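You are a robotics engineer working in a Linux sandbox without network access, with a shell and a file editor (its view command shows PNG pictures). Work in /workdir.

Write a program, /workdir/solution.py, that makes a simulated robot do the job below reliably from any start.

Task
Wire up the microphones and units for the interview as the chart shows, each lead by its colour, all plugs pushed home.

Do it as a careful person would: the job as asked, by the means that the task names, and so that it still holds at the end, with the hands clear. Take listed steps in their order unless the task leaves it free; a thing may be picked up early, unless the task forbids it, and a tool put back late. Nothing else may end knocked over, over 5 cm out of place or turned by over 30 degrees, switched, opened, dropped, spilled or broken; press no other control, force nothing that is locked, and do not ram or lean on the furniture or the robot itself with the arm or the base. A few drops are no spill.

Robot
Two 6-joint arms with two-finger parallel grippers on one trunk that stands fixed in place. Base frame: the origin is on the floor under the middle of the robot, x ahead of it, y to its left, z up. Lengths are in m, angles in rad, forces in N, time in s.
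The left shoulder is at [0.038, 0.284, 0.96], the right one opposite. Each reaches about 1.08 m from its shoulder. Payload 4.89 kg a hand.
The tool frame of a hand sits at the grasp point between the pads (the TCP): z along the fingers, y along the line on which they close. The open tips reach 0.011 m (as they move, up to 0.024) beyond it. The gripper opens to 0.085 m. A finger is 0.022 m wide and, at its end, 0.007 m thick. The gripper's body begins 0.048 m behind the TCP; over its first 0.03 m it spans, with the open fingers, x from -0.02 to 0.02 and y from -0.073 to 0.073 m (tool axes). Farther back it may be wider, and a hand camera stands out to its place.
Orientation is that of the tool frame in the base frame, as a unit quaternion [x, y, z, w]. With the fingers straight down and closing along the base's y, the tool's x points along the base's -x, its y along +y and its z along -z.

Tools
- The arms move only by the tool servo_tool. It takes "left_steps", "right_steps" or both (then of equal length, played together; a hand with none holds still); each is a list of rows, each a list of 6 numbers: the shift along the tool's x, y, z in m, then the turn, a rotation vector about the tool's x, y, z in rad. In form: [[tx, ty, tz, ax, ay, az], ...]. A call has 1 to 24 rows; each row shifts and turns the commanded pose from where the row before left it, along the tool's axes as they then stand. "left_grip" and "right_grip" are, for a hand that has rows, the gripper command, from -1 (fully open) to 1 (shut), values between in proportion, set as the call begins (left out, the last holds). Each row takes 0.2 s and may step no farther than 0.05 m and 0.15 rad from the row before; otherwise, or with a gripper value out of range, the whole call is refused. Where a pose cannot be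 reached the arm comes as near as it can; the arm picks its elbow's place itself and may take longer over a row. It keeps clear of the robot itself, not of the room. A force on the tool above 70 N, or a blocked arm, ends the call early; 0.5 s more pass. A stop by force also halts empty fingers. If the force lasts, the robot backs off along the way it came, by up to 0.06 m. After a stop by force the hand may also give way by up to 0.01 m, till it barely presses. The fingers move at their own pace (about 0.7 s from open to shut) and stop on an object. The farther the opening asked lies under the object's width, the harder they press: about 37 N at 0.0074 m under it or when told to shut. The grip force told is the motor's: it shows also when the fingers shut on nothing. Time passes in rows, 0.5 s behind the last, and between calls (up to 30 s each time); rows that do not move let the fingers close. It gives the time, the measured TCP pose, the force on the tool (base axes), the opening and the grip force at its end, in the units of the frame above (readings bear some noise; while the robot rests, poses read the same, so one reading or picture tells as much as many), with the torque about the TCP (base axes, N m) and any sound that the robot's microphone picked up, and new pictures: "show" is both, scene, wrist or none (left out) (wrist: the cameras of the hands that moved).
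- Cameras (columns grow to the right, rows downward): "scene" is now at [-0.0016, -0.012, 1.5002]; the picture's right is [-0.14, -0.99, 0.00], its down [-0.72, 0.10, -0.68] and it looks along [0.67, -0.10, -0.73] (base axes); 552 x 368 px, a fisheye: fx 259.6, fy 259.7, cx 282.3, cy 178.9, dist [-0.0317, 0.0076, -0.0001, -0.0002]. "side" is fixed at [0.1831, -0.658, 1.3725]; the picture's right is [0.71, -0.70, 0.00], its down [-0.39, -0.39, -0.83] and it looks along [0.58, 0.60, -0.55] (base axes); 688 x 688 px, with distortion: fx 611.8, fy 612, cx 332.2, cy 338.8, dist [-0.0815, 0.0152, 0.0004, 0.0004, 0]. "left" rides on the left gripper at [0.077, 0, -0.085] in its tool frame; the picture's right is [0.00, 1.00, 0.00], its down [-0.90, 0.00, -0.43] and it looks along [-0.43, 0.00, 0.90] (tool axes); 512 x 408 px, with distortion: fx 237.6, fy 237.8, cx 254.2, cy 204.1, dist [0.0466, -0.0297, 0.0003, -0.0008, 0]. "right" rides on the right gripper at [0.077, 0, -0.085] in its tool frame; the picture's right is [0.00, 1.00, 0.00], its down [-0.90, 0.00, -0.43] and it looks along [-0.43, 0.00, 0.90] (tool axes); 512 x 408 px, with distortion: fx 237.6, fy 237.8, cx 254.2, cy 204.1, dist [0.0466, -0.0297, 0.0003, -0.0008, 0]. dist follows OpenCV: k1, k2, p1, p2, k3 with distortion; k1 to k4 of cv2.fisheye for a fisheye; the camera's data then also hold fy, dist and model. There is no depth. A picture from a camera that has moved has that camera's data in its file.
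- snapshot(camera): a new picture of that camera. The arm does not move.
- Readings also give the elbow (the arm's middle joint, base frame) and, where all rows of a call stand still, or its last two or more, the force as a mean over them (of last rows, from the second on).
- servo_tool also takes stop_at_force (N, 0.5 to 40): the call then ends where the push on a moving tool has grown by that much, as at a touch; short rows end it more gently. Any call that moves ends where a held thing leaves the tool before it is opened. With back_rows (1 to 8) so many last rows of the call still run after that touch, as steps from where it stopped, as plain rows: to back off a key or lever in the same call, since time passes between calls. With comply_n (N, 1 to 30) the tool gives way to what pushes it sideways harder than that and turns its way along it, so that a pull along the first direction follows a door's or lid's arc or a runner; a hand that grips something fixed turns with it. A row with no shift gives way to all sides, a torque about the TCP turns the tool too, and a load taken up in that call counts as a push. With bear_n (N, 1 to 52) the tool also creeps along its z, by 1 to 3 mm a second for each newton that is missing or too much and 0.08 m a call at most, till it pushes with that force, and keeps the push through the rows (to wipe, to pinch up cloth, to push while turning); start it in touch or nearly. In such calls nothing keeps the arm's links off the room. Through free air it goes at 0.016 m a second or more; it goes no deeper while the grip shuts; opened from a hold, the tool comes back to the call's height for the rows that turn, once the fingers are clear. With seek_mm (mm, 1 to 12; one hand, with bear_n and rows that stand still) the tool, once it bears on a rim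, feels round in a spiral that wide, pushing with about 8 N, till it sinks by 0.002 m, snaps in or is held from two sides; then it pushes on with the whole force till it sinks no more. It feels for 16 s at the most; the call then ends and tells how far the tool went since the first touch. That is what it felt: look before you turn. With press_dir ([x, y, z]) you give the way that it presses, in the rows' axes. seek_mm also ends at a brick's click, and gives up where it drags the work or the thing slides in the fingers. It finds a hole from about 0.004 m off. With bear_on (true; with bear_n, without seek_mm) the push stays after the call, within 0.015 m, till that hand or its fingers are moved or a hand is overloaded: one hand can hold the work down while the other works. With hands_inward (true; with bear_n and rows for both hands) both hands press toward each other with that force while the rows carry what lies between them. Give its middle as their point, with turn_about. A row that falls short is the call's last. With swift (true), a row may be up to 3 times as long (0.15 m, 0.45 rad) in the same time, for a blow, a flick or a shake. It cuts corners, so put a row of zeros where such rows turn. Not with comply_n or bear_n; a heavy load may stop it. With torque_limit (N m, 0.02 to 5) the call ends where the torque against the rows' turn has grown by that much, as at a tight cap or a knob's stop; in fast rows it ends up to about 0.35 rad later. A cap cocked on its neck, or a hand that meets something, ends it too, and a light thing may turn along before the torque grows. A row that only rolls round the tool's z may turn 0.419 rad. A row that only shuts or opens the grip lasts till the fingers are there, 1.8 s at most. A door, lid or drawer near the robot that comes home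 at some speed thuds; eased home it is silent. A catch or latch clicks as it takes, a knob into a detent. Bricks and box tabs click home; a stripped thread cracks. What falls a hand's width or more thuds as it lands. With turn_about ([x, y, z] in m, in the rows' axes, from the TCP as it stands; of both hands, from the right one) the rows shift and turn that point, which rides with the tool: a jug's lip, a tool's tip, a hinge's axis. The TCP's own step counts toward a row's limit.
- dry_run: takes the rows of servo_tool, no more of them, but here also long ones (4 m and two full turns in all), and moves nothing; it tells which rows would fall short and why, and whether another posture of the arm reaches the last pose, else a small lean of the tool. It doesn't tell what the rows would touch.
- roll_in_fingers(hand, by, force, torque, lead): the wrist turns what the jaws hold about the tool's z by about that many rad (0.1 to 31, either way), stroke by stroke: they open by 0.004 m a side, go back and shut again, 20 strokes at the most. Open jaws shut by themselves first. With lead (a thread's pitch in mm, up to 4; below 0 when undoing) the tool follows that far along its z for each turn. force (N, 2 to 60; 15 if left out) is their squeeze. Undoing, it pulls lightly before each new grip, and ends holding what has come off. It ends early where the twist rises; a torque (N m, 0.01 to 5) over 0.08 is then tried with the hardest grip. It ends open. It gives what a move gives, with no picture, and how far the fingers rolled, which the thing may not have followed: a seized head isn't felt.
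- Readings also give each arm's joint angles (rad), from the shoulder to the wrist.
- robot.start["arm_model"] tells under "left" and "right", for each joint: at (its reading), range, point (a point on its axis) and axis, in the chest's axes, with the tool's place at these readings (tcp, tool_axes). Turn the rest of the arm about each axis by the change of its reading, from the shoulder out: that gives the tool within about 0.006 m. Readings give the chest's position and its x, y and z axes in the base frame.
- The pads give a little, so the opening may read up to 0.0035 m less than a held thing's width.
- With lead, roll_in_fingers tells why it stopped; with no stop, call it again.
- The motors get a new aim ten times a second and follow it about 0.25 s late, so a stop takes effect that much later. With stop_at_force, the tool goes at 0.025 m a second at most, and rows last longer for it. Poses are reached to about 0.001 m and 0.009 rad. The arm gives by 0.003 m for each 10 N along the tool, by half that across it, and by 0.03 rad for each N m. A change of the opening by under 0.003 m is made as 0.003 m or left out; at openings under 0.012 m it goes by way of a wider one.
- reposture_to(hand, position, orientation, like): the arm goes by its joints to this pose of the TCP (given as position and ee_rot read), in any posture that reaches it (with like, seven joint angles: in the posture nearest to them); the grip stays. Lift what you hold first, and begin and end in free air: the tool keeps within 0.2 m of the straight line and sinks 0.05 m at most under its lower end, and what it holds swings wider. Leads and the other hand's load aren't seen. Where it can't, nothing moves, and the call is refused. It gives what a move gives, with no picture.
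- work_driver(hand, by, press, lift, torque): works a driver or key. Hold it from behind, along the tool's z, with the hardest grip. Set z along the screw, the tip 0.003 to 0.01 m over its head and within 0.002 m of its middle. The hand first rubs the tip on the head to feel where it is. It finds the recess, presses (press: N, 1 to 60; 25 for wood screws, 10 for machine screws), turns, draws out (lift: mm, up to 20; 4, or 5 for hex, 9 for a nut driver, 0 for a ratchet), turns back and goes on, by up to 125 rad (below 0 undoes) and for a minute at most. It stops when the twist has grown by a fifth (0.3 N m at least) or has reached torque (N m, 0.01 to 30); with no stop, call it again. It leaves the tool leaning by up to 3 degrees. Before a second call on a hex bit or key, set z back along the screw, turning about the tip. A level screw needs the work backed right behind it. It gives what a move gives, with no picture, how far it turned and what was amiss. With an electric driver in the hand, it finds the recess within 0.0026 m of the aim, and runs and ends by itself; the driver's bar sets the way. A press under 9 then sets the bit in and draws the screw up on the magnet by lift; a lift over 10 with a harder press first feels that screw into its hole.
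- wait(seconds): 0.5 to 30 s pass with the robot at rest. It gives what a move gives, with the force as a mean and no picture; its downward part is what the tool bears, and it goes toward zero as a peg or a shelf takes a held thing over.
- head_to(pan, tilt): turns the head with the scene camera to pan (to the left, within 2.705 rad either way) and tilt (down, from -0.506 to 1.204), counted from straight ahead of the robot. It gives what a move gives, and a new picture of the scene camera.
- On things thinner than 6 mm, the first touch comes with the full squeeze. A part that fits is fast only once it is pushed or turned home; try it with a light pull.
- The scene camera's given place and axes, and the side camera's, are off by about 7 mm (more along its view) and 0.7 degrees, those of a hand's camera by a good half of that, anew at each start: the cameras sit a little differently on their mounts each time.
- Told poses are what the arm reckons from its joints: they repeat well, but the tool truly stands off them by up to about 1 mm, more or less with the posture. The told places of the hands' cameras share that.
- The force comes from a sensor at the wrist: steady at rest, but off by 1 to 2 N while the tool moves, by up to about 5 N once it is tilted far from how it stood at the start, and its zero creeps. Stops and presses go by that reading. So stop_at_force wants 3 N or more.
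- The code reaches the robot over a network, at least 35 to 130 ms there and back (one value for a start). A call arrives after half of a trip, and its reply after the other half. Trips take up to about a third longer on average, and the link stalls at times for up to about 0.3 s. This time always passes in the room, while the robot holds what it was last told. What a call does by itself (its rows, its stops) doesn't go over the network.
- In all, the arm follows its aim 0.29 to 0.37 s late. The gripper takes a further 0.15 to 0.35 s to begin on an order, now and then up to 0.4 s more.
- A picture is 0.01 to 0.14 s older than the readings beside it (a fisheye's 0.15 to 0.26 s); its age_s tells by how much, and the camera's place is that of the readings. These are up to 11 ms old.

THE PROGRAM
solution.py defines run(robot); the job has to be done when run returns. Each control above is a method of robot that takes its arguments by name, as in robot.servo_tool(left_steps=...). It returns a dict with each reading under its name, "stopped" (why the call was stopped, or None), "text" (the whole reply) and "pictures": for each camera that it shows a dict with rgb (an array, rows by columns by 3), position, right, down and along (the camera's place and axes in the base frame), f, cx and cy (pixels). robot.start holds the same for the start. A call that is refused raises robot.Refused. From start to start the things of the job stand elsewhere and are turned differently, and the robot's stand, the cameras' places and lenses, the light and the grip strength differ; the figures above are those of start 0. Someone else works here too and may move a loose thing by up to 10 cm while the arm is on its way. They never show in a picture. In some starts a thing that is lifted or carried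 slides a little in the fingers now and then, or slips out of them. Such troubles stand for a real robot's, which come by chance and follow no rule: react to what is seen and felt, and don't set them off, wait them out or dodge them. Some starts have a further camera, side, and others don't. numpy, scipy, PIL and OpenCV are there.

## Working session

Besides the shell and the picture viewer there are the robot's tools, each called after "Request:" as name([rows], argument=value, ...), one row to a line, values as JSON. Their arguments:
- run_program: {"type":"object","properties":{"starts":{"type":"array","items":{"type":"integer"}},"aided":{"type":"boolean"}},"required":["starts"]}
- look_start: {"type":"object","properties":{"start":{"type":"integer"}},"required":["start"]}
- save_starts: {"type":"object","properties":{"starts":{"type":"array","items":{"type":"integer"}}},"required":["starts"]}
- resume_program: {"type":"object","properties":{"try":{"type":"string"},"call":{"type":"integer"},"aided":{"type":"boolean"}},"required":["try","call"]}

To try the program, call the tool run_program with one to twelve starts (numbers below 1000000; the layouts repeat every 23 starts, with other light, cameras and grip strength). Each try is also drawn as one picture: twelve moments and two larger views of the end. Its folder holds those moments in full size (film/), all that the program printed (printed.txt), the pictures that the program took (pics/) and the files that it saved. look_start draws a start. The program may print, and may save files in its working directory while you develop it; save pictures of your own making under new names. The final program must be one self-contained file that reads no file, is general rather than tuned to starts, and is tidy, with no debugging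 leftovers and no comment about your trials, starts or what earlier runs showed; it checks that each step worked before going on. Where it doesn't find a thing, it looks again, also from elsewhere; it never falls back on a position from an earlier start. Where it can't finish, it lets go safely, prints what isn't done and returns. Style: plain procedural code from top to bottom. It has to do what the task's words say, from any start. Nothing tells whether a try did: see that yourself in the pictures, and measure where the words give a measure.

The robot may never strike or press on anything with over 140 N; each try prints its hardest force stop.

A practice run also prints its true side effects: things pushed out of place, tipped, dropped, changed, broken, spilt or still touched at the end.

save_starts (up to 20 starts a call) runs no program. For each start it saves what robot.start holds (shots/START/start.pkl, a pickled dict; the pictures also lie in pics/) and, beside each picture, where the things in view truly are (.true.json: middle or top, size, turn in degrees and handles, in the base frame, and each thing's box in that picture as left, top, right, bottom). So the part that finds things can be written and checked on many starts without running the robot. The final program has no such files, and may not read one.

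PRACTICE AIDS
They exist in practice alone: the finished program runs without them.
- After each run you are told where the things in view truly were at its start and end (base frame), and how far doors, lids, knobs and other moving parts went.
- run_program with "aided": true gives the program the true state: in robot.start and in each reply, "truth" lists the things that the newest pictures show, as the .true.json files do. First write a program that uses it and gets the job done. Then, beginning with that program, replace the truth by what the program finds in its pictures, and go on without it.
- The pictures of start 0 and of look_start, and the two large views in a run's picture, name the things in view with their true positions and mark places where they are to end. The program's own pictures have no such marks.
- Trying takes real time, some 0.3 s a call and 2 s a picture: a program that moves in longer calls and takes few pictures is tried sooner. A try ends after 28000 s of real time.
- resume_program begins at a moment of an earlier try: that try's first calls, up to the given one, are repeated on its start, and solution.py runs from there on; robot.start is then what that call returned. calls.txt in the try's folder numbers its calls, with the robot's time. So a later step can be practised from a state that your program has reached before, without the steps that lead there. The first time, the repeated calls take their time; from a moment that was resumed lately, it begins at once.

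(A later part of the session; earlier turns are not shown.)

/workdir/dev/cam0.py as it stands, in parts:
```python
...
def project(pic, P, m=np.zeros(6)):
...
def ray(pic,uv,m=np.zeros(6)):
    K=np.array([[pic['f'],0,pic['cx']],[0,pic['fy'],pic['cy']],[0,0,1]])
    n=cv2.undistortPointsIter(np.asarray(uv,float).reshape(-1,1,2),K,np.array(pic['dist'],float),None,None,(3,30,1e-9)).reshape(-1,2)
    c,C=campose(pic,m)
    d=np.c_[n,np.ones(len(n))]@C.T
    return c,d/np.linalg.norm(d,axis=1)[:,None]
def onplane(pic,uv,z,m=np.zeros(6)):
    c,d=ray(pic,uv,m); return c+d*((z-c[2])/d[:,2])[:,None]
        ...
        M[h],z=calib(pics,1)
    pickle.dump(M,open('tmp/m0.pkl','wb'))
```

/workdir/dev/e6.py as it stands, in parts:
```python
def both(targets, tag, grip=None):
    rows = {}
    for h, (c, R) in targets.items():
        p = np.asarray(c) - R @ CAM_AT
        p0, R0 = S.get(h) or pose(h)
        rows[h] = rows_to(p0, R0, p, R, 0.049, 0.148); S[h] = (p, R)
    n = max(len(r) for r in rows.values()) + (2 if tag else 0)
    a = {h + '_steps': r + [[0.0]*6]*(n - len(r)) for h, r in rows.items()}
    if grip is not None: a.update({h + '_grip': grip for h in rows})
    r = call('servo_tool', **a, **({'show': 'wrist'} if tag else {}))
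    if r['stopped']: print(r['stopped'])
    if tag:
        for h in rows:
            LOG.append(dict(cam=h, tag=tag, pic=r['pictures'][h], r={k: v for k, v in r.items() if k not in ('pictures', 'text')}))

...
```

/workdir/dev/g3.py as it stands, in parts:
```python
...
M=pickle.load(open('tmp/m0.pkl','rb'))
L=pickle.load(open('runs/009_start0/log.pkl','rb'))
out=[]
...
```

View /workdir/tmp/m.png

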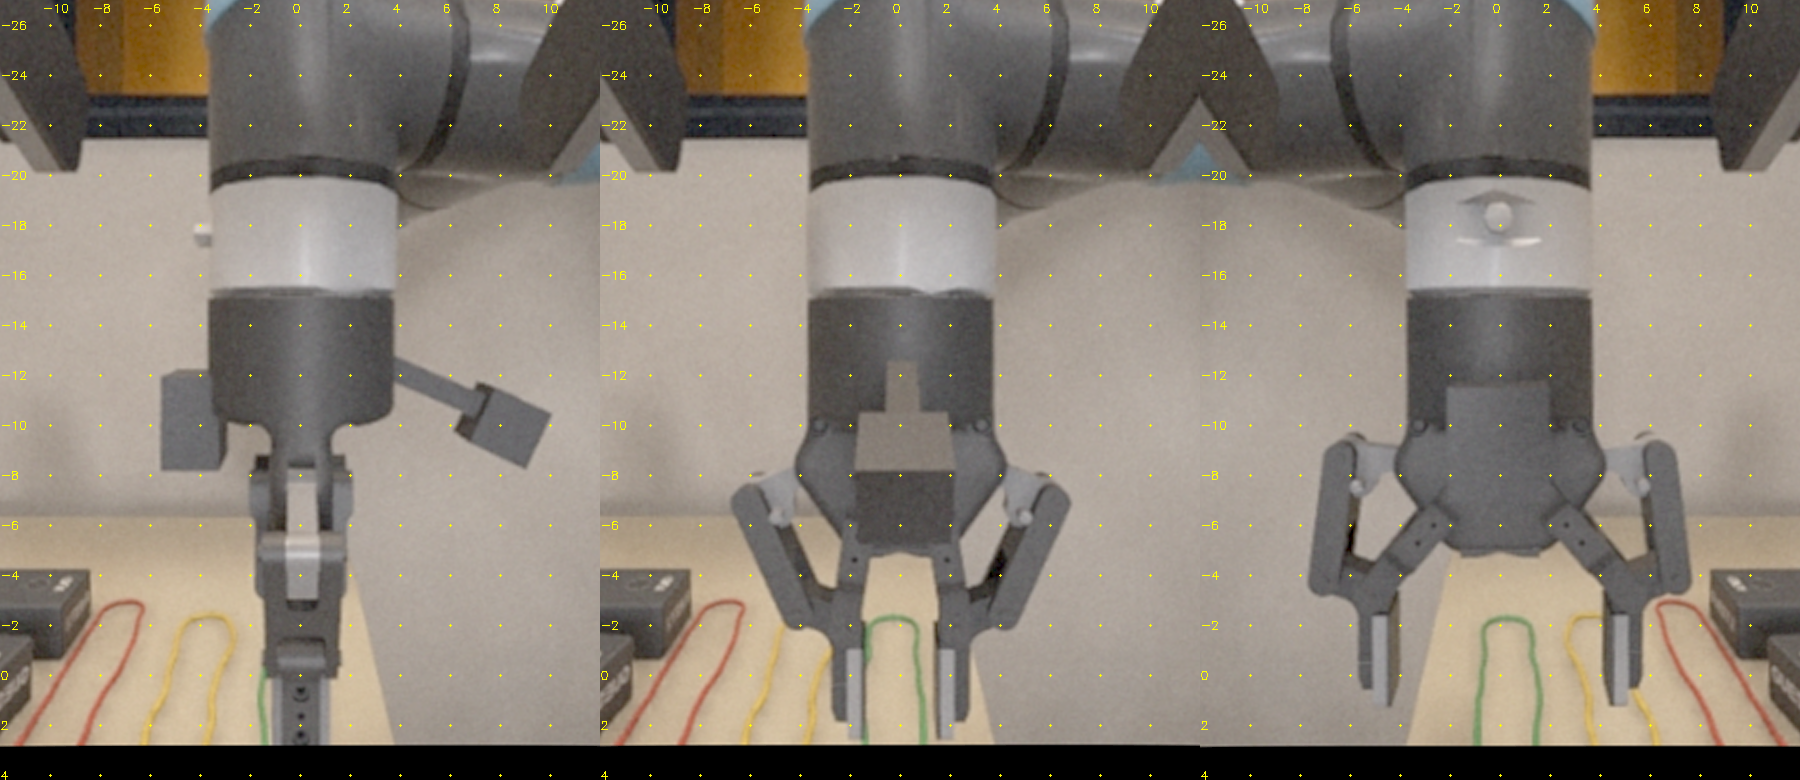

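```bash
cd /workdir
df -h /workdir | tail -1; du -sh runs; cat > dev/g4.py <<'EOF'
from cam0 import *
import json,glob
M=pickle.load(open('tmp/m0.pkl','rb'))
L=pickle.load(open('runs/009_start0/log.pkl','rb'))
out=[]
# host mic in plane y=0.16, chart profile
def plane(pic,o,eu,ev,res,w,h):
    a,b=np.mgrid[:h,:w]; P=np.array(o)+b[...,None]*res*np.array(eu)+a[...,None]*res*np.array(ev)
    uv=project(pic,P,M['right']).astype(np.float32); im=cv2.remap(pic['rgb'],uv[...,0],uv[...,1],cv2.INTER_CUBIC); im=(255*(im/255.)**0.6).astype(np.uint8)
    for i in range(0,h,40):
        cv2.putText(im,'%.2f'%(o[2]-i*res),(0,i+4),0,0.4,(255,255,0))
        for j in range(0,w,40):
            cv2.circle(im,(j,i),1,(255,255,0),-1)
            if i==0: cv2.putText(im,'%.2f'%(o[0]+j*res),(j-14,12),0,0.4,(255,255,0))
    return im
out=[plane(L[5]['pic'],[0.84,0.16,1.0],[1,0,0],[0,0,-1],0.0005,440,540),plane(L[6]['pic'],[0.84,0.16,1.0],[1,0,0],[0,0,-1],0.0005,440,540)]
out.append(cv2.resize(np.ascontiguousarray(L[7]['pic']['rgb'][::-1,::-1]),(678,540)))
cv2.imwrite('tmp/m.png',np.hstack(out)[:,:,::-1])
# chart corners from the side pictures of layouts with equal shift
def tri(obs):
    A=np.zeros((3,3));b=np.zeros(3)
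    for pic,uv in obs:
        c,d=ray(pic,[uv]); Q=np.eye(3)-np.outer(d[0],d[0]); A+=Q;b+=Q@c
    return np.linalg.solve(A,b)
s0=pickle.load(open('shots/0/start.pkl','rb'))['pictures']
for uv in ((378,301),(558,389)): print('chart foot',onplane(s0['side'],[uv],0.745))
for uv,y in (((431,157),0.072),((638,217),-0.35),((610,344),-0.35)):
    c,d=ray(s0['side'],[uv]); print('chart top',c+d[0]*(y-c[1])/d[0,1])
for uv in ((61,273),(265,198),(560,655)): print('table',onplane(s0['side'],[uv],0.74))
for s in (1,2,4,8,10,11,12,14,16,17,20,22):
    L=pickle.load(open(f'runs/008_start{s}/log.pkl','rb')); T=json.load(open(f'shots/{s}/pics/000_side.true.json'))['things']
    line=[]
    for k,cols in ((4,('red','yellow','green')),(5,('blue','white'))):
        pic=L[k]['pic']; im=cv2.blur(pic['rgb'].astype(np.float32),(3,3))
        low=im[200:].reshape(-1,3); lum=low.sum(1); tab=np.median(low[(lum>np.percentile(lum,50))&(lum<np.percentile(lum,90))],0)
        line.append('T%3d,%3d,%3d'%tuple(tab))
        for c in cols:
            t=[t for t in T if t['name'].startswith(c) and 'plug' in t['name']][0]
            u,v=project(pic,np.array(t['centre'])+[0,0.006 if k==4 else -0.013,0.004]).round().astype(int)
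            w=np.log(im[v,u]/tab); line.append('%s %5.2f %5.2f %5.2f'%(c[0],w[0]-w[1],w[2]-w[1],w.max()))
    print('%2d'%s,' | '.join(line))
EOF
python3 dev/g4.py
```

```text
/dev/vda        252G  1.9G   80G   3% /
359M	runs
chart foot [[1.0121 0.0528 0.745 ]]
chart foot [[ 1.0096 -0.3539  0.745 ]]
chart top [1.1776 0.072  1.0045]
chart top [ 1.1811 -0.35    1.0014]
chart top [ 1.2269 -0.35    0.7311]
table [[0.6007 0.6518 0.74  ]]
table [[1.23   0.6867 0.74  ]]
table [[ 0.5968 -0.5846  0.74  ]]
 1 T 89, 62, 48 | r  0.58 -0.14  0.24 | y -0.00 -1.48  0.22 | g -1.02 -0.48  0.34 | T124, 98, 77 | b -0.51  0.72  0.42 | w -0.09  0.16  0.32
 2 T131, 98, 71 | r  0.69  0.08  0.25 | y  0.05 -0.98  0.17 | g -0.72 -0.29  0.11 | T 94, 75, 65 | b -0.49  0.58  0.69 | w -0.11  0.04  0.59
 4 T138,103, 75 | r  0.64  0.08  0.22 | y  0.08 -1.80 -0.15 | g -0.82 -0.46 -0.45 | T101, 83, 71 | b -0.47  0.56  0.75 | w -0.13  0.08  0.55
 8 T116, 88, 67 | r  0.64  0.13  0.35 | y  0.06 -0.96  0.21 | g -0.79 -0.30  0.25 | T 99, 82, 74 | b -0.42  0.58  0.58 | w -0.08  0.07  0.53
10 T 75, 51, 44 | r  0.65 -0.12  0.35 | y -0.01 -1.36  0.58 | g -0.96 -0.55  0.54 | T 79, 58, 49 | b -0.23  0.23  0.41 | w -0.10 -0.05  0.08
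11 T 93, 67, 53 | r  0.93 -0.07  0.41 | y  0.02 -1.28  0.45 | g -0.85 -0.43  0.38 | T124, 98, 77 | b -0.59  0.72  0.42 | w -0.10  0.15  0.42
12 T131,100, 73 | r  0.63  0.09  0.28 | y  0.03 -0.83  0.12 | g -0.64 -0.24  0.31 | T101, 86, 71 | b -0.57  0.71  0.34 | w -0.11  0.14  0.40
14 T106, 80, 58 | r  0.95 -0.06  0.26 | y  0.07 -2.02  0.13 | g -0.95 -0.45  0.05 | T109, 89, 68 | b -0.50  0.71  0.31 | w -0.07  0.14  0.59
16 T123, 96, 70 | r  0.70  0.07  0.20 | y  0.07 -0.89  0.01 | g -0.79 -0.36  0.09 | T 88, 75, 67 | b -0.59  0.63  0.70 | w -0.12  0.09  0.37
17 T103, 76, 66 | r  0.67 -0.01  0.40 | y -0.02 -0.94  0.26 | g -0.79 -0.40  0.24 | T115, 97, 83 | b -0.52  0.67  0.50 | w -0.11  0.13  0.45
20 T 85, 64, 49 | r  0.93  0.01  0.13 | y  0.06 -1.23  0.44 | g -0.72 -0.30  0.33 | T114, 95, 79 | b -0.32  0.49  0.02 | w -0.02 -0.01 -0.45
22 T107, 79, 56 | r  0.82  0.06  0.22 | y  0.06 -1.30  0.32 | g -0.93 -0.39  0.18 | T 95, 78, 62 | b -0.44  0.61  0.49 | w -0.11  0.13  0.79
```

View /workdir/tmp/m.png

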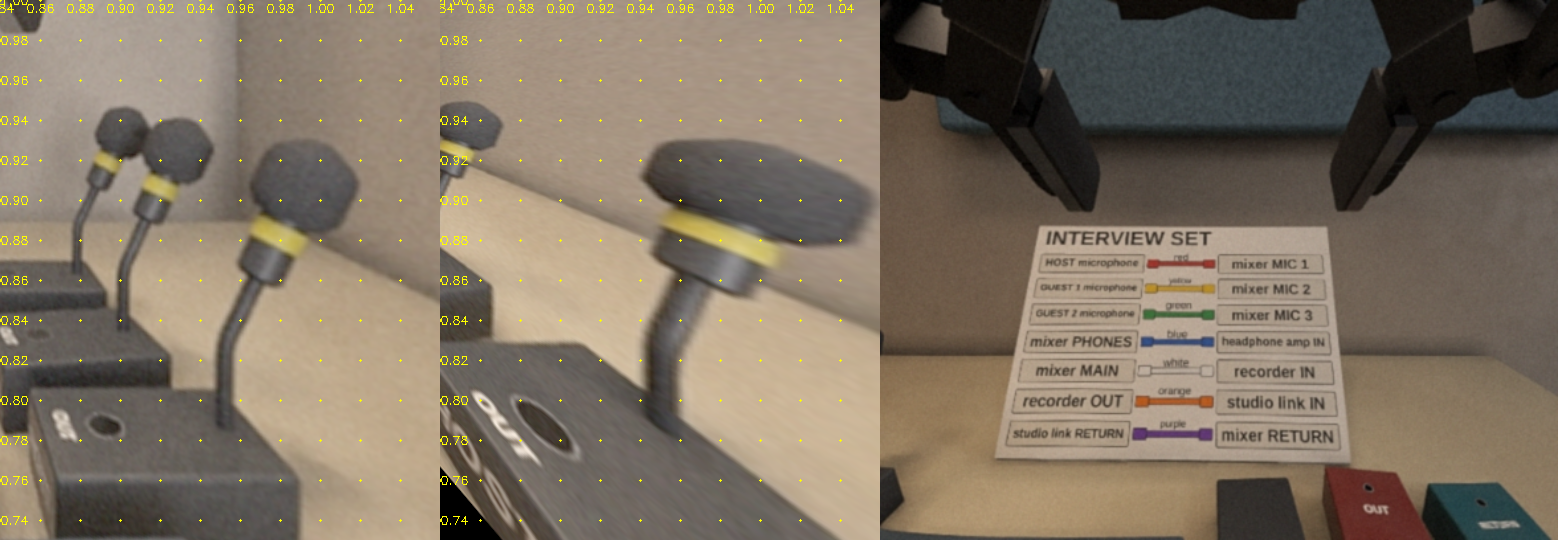

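```bash
cd /workdir; ls; ls dev runs; cat dev/base.py; cat dev/cam0.py
```

```text
dev
pics
runs
shots
solution.py
start0
tmp
dev:
ba0.py
base.py
cam0.py
e1.py
e2.py
e3.py
e4.py
e5.py
e6.py
g1.py
g2.py
g3.py
g4.py
mm.py
mont.py

runs:
003_start0
004_start0
005_start0
006_start0
007_start0
008_start1
008_start10
008_start11
008_start12
008_start14
008_start16
008_start17
008_start2
008_start20
008_start22
008_start4
008_start8
009_start0
import numpy as np, cv2, pickle, time
from scipy.spatial.transform import Rotation as Rot

CAM_AT = np.array([0.077, 0.0, -0.085])
CAM_TILT = np.arctan2(0.43, 0.903)
S = {}
LOG = []

def unit(v):
    v = np.asarray(v, float)
    return v / np.linalg.norm(v)

def rotv(v):
    return Rot.from_rotvec(v).as_matrix()

def pose(hand):
    r = S['r']
    return np.array(r[hand + '_position'], float), Rot.from_quat(r[hand + '_ee_rot']).as_matrix()

def tool(yaw=0.0, pitch=0.0):
    """fingers down, camera toward robot; pitch>0 leans the fingers forward; yaw about the vertical"""
    return rotv([0, 0, yaw]) @ rotv([0, -pitch, 0]) @ np.diag([-1.0, 1.0, -1.0])

def rows_to(p0, R0, p1, R1, step=0.045, turn=0.14):
    w = Rot.from_matrix(R0.T @ R1).as_rotvec()
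    n = int(max(1, np.ceil(np.linalg.norm(p1 - p0) / step), np.ceil(np.linalg.norm(w) / turn)))
    rows = []
    for i in range(n):
        Ri = R0 @ rotv(w * i / n)
        rows.append([float(x) for x in np.r_[Ri.T @ (p1 - p0) / n, w / n]])
    return rows

def call(name, **kw):
    r = getattr(S['robot'], name)(**kw)
    if 'left_position' in r: S['r'] = r
    return r

def move(hand, p, R, grip=None, step=0.045, turn=0.14, **kw):
    p = np.asarray(p, float)
    p0, R0 = S.get(hand) or pose(hand)
    S[hand] = (p, R)
    rows = rows_to(p0, R0, p, R, step, turn)
    while rows:
        a = {hand + '_steps': rows[:24]}
        if grip is not None: a[hand + '_grip'] = grip
        r = call('servo_tool', **a, **kw)
        rows = rows[24:]
        if r['stopped']: print('STOPPED', r['stopped'][:110]); S[hand] = (pose(hand)[0], R); break
    p1, R1 = pose(hand)
    print('move', hand, np.round(p, 4), 'err', np.round((p1 - p) * 1000, 1), np.round(np.degrees(Rot.from_matrix(R1 @ R.T).as_rotvec()), 2), 't', r['time'], 'F', r[hand + '_force'], r[hand+'_torque'], 'gap', r[hand + '_finger_gap'], extra(r))
    return r

def snap(cam, tag=''):
    r = S['robot'].snapshot(camera=cam)
    pic = r['pictures'][cam]
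    LOG.append(dict(cam=cam, tag=tag, pic=pic, r={k: v for k, v in S['r'].items() if k not in ('pictures','text')}))
    print('snap', len(LOG) - 1, cam, tag, [k for k in r.keys()] if len(LOG) == 1 else '')
    return pic

def cam_at(hand, c, R, **kw):
    return move(hand, np.asarray(c) - R @ CAM_AT, R, **kw)

def save():
    pickle.dump(LOG, open('log.pkl', 'wb'))

def still(hand, n=2, **kw):
    return call('servo_tool', **{hand + '_steps': [[0.0]*6]*n}, **kw)
def G(gap): return 1 - 2 * gap / 0.085
def extra(r):
    return [l for l in r['text'].split('\n') if not l.startswith(('time', 'left', 'right', 'chest', 'head p'))]
import sys, pickle, cv2, numpy as np
from scipy.spatial.transform import Rotation as Rot
from scipy.optimize import least_squares
np.set_printoptions(precision=4, suppress=True, linewidth=160)
def rotv(v): return Rot.from_rotvec(v).as_matrix()
def campose(pic, m=np.zeros(6)):
    C=np.c_[pic['right'],pic['down'],pic['along']]
    u,_,vt=np.linalg.svd(C); C=u@vt
    return np.array(pic['position'])+C@m[:3], C@rotv(m[3:])
def project(pic, P, m=np.zeros(6)):
    c,C=campose(pic,m)
    Q=(np.asarray(P)-c)@C
    z=np.maximum(Q[...,2],1e-3)
    x,y=np.clip(Q[...,0]/z,-1.6,1.6),np.clip(Q[...,1]/z,-1.6,1.6)
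    k1,k2,p1,p2,k3=pic['dist']
    r2=np.minimum(x*x+y*y,2.3)
    g=1+r2*(k1+r2*(k2+r2*k3))
    return np.stack([pic['f']*(x*g+2*p1*x*y+p2*(r2+2*x*x))+pic['cx'], pic['fy']*(y*g+p1*(r2+2*y*y)+2*p2*x*y)+pic['cy']],-1)
def ray(pic,uv,m=np.zeros(6)):
    K=np.array([[pic['f'],0,pic['cx']],[0,pic['fy'],pic['cy']],[0,0,1]])
    n=cv2.undistortPointsIter(np.asarray(uv,float).reshape(-1,1,2),K,np.array(pic['dist'],float),None,None,(3,30,1e-9)).reshape(-1,2)
    c,C=campose(pic,m)
    d=np.c_[n,np.ones(len(n))]@C.T
    return c,d/np.linalg.norm(d,axis=1)[:,None]
def onplane(pic,uv,z,m=np.zeros(6)):
    c,d=ray(pic,uv,m); return c+d*((z-c[2])/d[:,2])[:,None]
def ortho(pic,x1,y1,h,w,res,z,m=np.zeros(6),img=None):
    i,j=np.mgrid[:h,:w]
    P=np.stack([x1-i*res,y1-j*res,np.full(i.shape,z)],-1)
    uv=project(pic,P,m).astype(np.float32)
    return cv2.remap(pic['rgb'] if img is None else img,uv[...,0],uv[...,1],cv2.INTER_CUBIC)
def norm(g,s=8):
    g=np.log(g.astype(np.float32)+10); return cv2.GaussianBlur(g,(0,0),1.0)-cv2.GaussianBlur(g,(0,0),s)
def calib(pics,ref,z=0.785,m=np.zeros(6),x1=0.95,y1=0.13,h=200,w=640,res=0.0005):
    for it,rad in enumerate((24,6,4)):
        O=[ortho(p,x1,y1,h,w,res,z,m,p['rgb'].min(2)) for p in pics]
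        N=[norm(o) for o in O]
        mk=np.zeros((h,w),np.uint8); mk[60:,50:-50]=1; pts=cv2.goodFeaturesToTrack(np.maximum(N[ref],0),40,0.03,14,mask=mk,blockSize=9).reshape(-1,2).astype(int)
        obs=[];P=[]
        for (j,i) in pts:
            if min(i,j,h-i,w-j)<=14+rad: continue
            T=N[ref][i-12:i+13,j-14:j+15]
            o=[]
            for k,n in enumerate(N):
                s=cv2.matchTemplate(n[i-12-rad:i+13+rad,j-14-rad:j+15+rad],T,cv2.TM_CCOEFF_NORMED)
                a,b=np.unravel_index(s.argmax(),s.shape)
                if s[a,b]<0.8 or min(a,b)==0 or max(a,b)==2*rad: continue
                da=0.5*(s[a-1,b]-s[a+1,b])/(s[a-1,b]+s[a+1,b]-2*s[a,b]); db=0.5*(s[a,b-1]-s[a,b+1])/(s[a,b-1]+s[a,b+1]-2*s[a,b])
                o.append((len(P),k,*project(pics[k],[x1-(i+a-rad+da)*res,y1-(j+b-rad+db)*res,z],m)))
            if len(o)>=4: obs+=o;P.append([x1-i*res,y1-j*res,z])
        obs=np.array(obs);P=np.array(P);pi=obs[:,0].astype(int);ki=obs[:,1].astype(int)
        def f(v):
            r=np.zeros((len(obs),2));Q=v[6:].reshape(-1,3)
            for k in set(ki): r[ki==k]=project(pics[k],Q[pi[ki==k]],v[:6])-obs[ki==k,2:]
            return r.ravel()
        s=least_squares(f,np.r_[m,P.ravel()],loss='soft_l1',f_scale=0.4,x_scale=0.001)
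        m=s.x[:6];P=s.x[6:].reshape(-1,3);z=np.median(P[:,2]);r=s.fun.reshape(-1,2)
        print(len(P),len(obs),m[:3]*1000,np.degrees(m[3:]),z,np.median(np.abs(r)))
    for k in sorted(set(ki)): print(k,(ki==k).sum(),r[ki==k].mean(0),r[ki==k].std(0))
    print(np.sort(P[:,2]))
    return m,z
if __name__=='__main__':
    L=pickle.load(open('runs/004_start0/log.pkl','rb'))
    M={}
    for h in('left','right'):
        pics=[e['pic'] for e in L if e['cam']==h]
        M[h],z=calib(pics,1)
    pickle.dump(M,open('tmp/m0.pkl','wb'))
```

```bash
cd /workdir; cat dev/e5.py; cat dev/e4.py; cat dev/mont.py dev/mm.py
```

```text
def both(targets, tag, grip=None):
    rows = {}
    for h, (c, R) in targets.items():
        p = np.asarray(c) - R @ CAM_AT
        p0, R0 = S.get(h) or pose(h)
        rows[h] = rows_to(p0, R0, p, R, 0.049, 0.148); S[h] = (p, R)
    n = max(len(r) for r in rows.values()) + (2 if tag else 0)
    a = {h + '_steps': r + [[0.0]*6]*(n - len(r)) for h, r in rows.items()}
    if grip is not None: a.update({h + '_grip': grip for h in rows})
    r = call('servo_tool', **a, **({'show': 'wrist'} if tag else {}))
    if r['stopped']: print(r['stopped'])
    if tag:
        for h in rows:
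            LOG.append(dict(cam=h, tag=tag, pic=r['pictures'][h], r={k: v for k, v in r.items() if k not in ('pictures', 'text')}))

def aim(target, dist, yaw, pitch):
    R = tool(yaw, pitch)
    return np.array(target) - dist * (R @ np.array([-np.sin(CAM_TILT), 0, np.cos(CAM_TILT)])), R

def run(robot):
    S['robot'] = robot; S['r'] = robot.start
    try:
        ym = [t for t in robot.start['truth'] if t['name'] == 'yellow microphone plug'][0]['centre'][1] - 0.184
        both({'left': ([0.68, 0.25, 1.10], tool()), 'right': ([0.68, -0.28, 1.10], tool())}, 'v1')
        both({'left': ([0.76, ym + 0.29, 0.99], tool()), 'right': ([0.76, ym - 0.29, 0.99], tool())}, 'v2')
        both({'left': ([0.66, ym + 0.22, 0.96], tool()), 'right': ([0.66, ym - 0.22, 0.96], tool())}, 'v3')
        T = [0.84, ym, 0.784]
        for h, o, s in (('left', 'right', 1), ('right', 'left', -1)):
            both({h: aim(T, 0.21, 0, 0.1), o: ([0.62, ym - s*0.40, 1.05], tool())}, 'c0')
            for dist, yaw, pitch in [(0.2, -0.8*s, 0.15), (0.16, -0.3*s, 0.6), (0.2, 0.7*s, 0.3)]:
                both({h: aim(T, dist, yaw, pitch)}, 'c')
            both({h: ([0.62, ym + s*0.25, 1.02], tool())}, None)
    finally:
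        save()
def trial(h, sh, d, sock, L, rad):
        a = np.radians(50)
        d = unit(d)
        R = tool(np.arctan2(-d[1], -d[0]), -a)
        p = sh - d * (0.024 + 0.0113); p[2] = 0.740 + 0.0253
        move(h, p + [0, 0, 0.15], R, grip=G(2*rad+0.010))
        move(h, p + [0, 0, 0.02], R)
        move(h, p, R, step=0.02)
        r = still(h, 1, **{h+'_grip': 1.0}); snap(h, 'shut')
        tip_t = R.T @ (sh + d * L - p)
        move(h, p + [0, 0, 0.12], R, step=0.02)
        R2 = tool(0, np.pi/2 - a)
        move(h, (sock + sh)/2 + [0, 0, 0.07] - R2 @ tip_t, R2, step=0.02, turn=0.12)
        move(h, sock + [0, 0, 0.03] - R2 @ tip_t, R2, step=0.03)
        for ox, oy, tilt in [(0,0,0),(1.5,0,0),(0,-1.5,0),(3,0,0),(0,3,0),(-4,0,0),(0,0,5),(0,0,-10),(0,0,15)]:
            R3 = rotv([0, np.radians(tilt), 0]) @ R2
            ax = rotv([0, np.radians(tilt), 0]) @ [0, 0, -1.0]
            s = sock + [ox/1000, oy/1000, 0]
            move(h, s - ax*0.004 - R3 @ tip_t, R3, step=0.01)
            r = move(h, s + ax*0.011 - R3 @ tip_t, R3, step=0.002)
            p1, R1 = pose(h)
            print('RESULT', h, ox, oy, tilt, 'tip', np.round(1000*(p1 + R1 @ tip_t - sock), 1), r[h+'_force'], extra(r))
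            move(h, s - ax*0.008 - R3 @ tip_t, R3, step=0.005)
        snap(h, 'after')
        s = sock + [0.003, 0.002, 0]
        move(h, s + [0, 0, 0.003] - R2 @ tip_t, R2, step=0.01)
        t0 = S['r']['time']
        r = still(h, 3, bear_n=30, seek_mm=6, press_dir=[float(x) for x in R2.T @ [0, 0, -1.0]])
        p1, R1 = pose(h); S[h] = (p1, R2)
        print('RESULT seek', r['time'] - t0, np.round(1000*(p1 + R1 @ tip_t - sock), 1), r[h+'_force'], r['stopped'], extra(r))
        r = still(h, 3); p1, R1 = pose(h)
        print('RESULT rest', np.round(1000*(p1 + R1 @ tip_t - sock), 1), r[h+'_force'], r['stopped'], extra(r), list(r.keys()))
        snap(h, 'in')
        r = still(h, 2, **{h+'_grip': G(2*rad+0.010)})
        move(h, p1 - 0.06 * R2[:, 2], R2, step=0.02); snap(h, 'back')

def run(robot):
    S['robot'] = robot; S['r'] = robot.start
    try:
        trial('left', np.array([0.7515, 0.1298, 0.750]), [0,-1,0], np.array([0.8703, 0.0275, 0.784]), 0.015, 0.010)
        move('left', [0.65, 0.3, 1.05], tool())
        trial('right', np.array([0.7515, -0.2553, 0.747]), [-0.035,1,0], np.array([0.8712, -0.104, 0.785]), 0.028, 0.007)
    finally:
        save()
import sys, pickle, cv2, numpy as np
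def mont(ims, cols, out, scale=1.0, gamma=1.0):
    ims=[cv2.resize(i,None,fx=scale,fy=scale,interpolation=cv2.INTER_CUBIC if scale>1 else cv2.INTER_AREA) for i in ims]
    h=max(i.shape[0] for i in ims); w=max(i.shape[1] for i in ims)
    rows=(len(ims)+cols-1)//cols
    M=np.zeros((rows*h,cols*w,3),np.uint8)
    for k,i in enumerate(ims):
        M[k//cols*h:k//cols*h+i.shape[0],k%cols*w:k%cols*w+i.shape[1]]=i
    if gamma!=1: M=(255*(M/255.)**gamma).astype(np.uint8)
    cv2.imwrite(out,M[:,:,::-1])
if __name__=='__main__':
    L=pickle.load(open(sys.argv[1]+'/log.pkl','rb'))
    idx=[int(x) for x in sys.argv[2].split(',')]
    ims=[]
    for i in idx:
        im=L[i]['pic']['rgb'].copy()
        if L[i]['cam'] in('left','right'): im=np.ascontiguousarray(im[::-1,::-1])
        cv2.putText(im,str(i),(3,14),0,0.5,(255,255,0),1)
        ims.append(im)
    mont(ims,int(sys.argv[3]),'/workdir/tmp/m.png',float(sys.argv[4]),0.7)
import sys,pickle,numpy as np,cv2
from mont import mont
# usage: mm.py cols scale run:idx ...
ims=[]
for a in sys.argv[3:]:
    r,ii=a.split(':')
    L=pickle.load(open(f'/workdir/runs/{r}/log.pkl','rb'))
    for i in ii.split(','):
        e=L[int(i)]; im=e['pic']['rgb']
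        im=np.ascontiguousarray(im[::-1,::-1] if e['cam'] in('left','right') else im)
        cv2.putText(im,f"{r[-7:]}:{i} {e['tag']}",(3,14),0,0.5,(255,255,0),1); ims.append(im)
mont(ims,int(sys.argv[1]),'/workdir/tmp/m.png',float(sys.argv[2]),0.75)
```

```bash
cd /workdir; python3 dev/mm.py 3 1.0 008_start1:0,1,2,3,4,5,6,9,13
```

```text
(no output)
```

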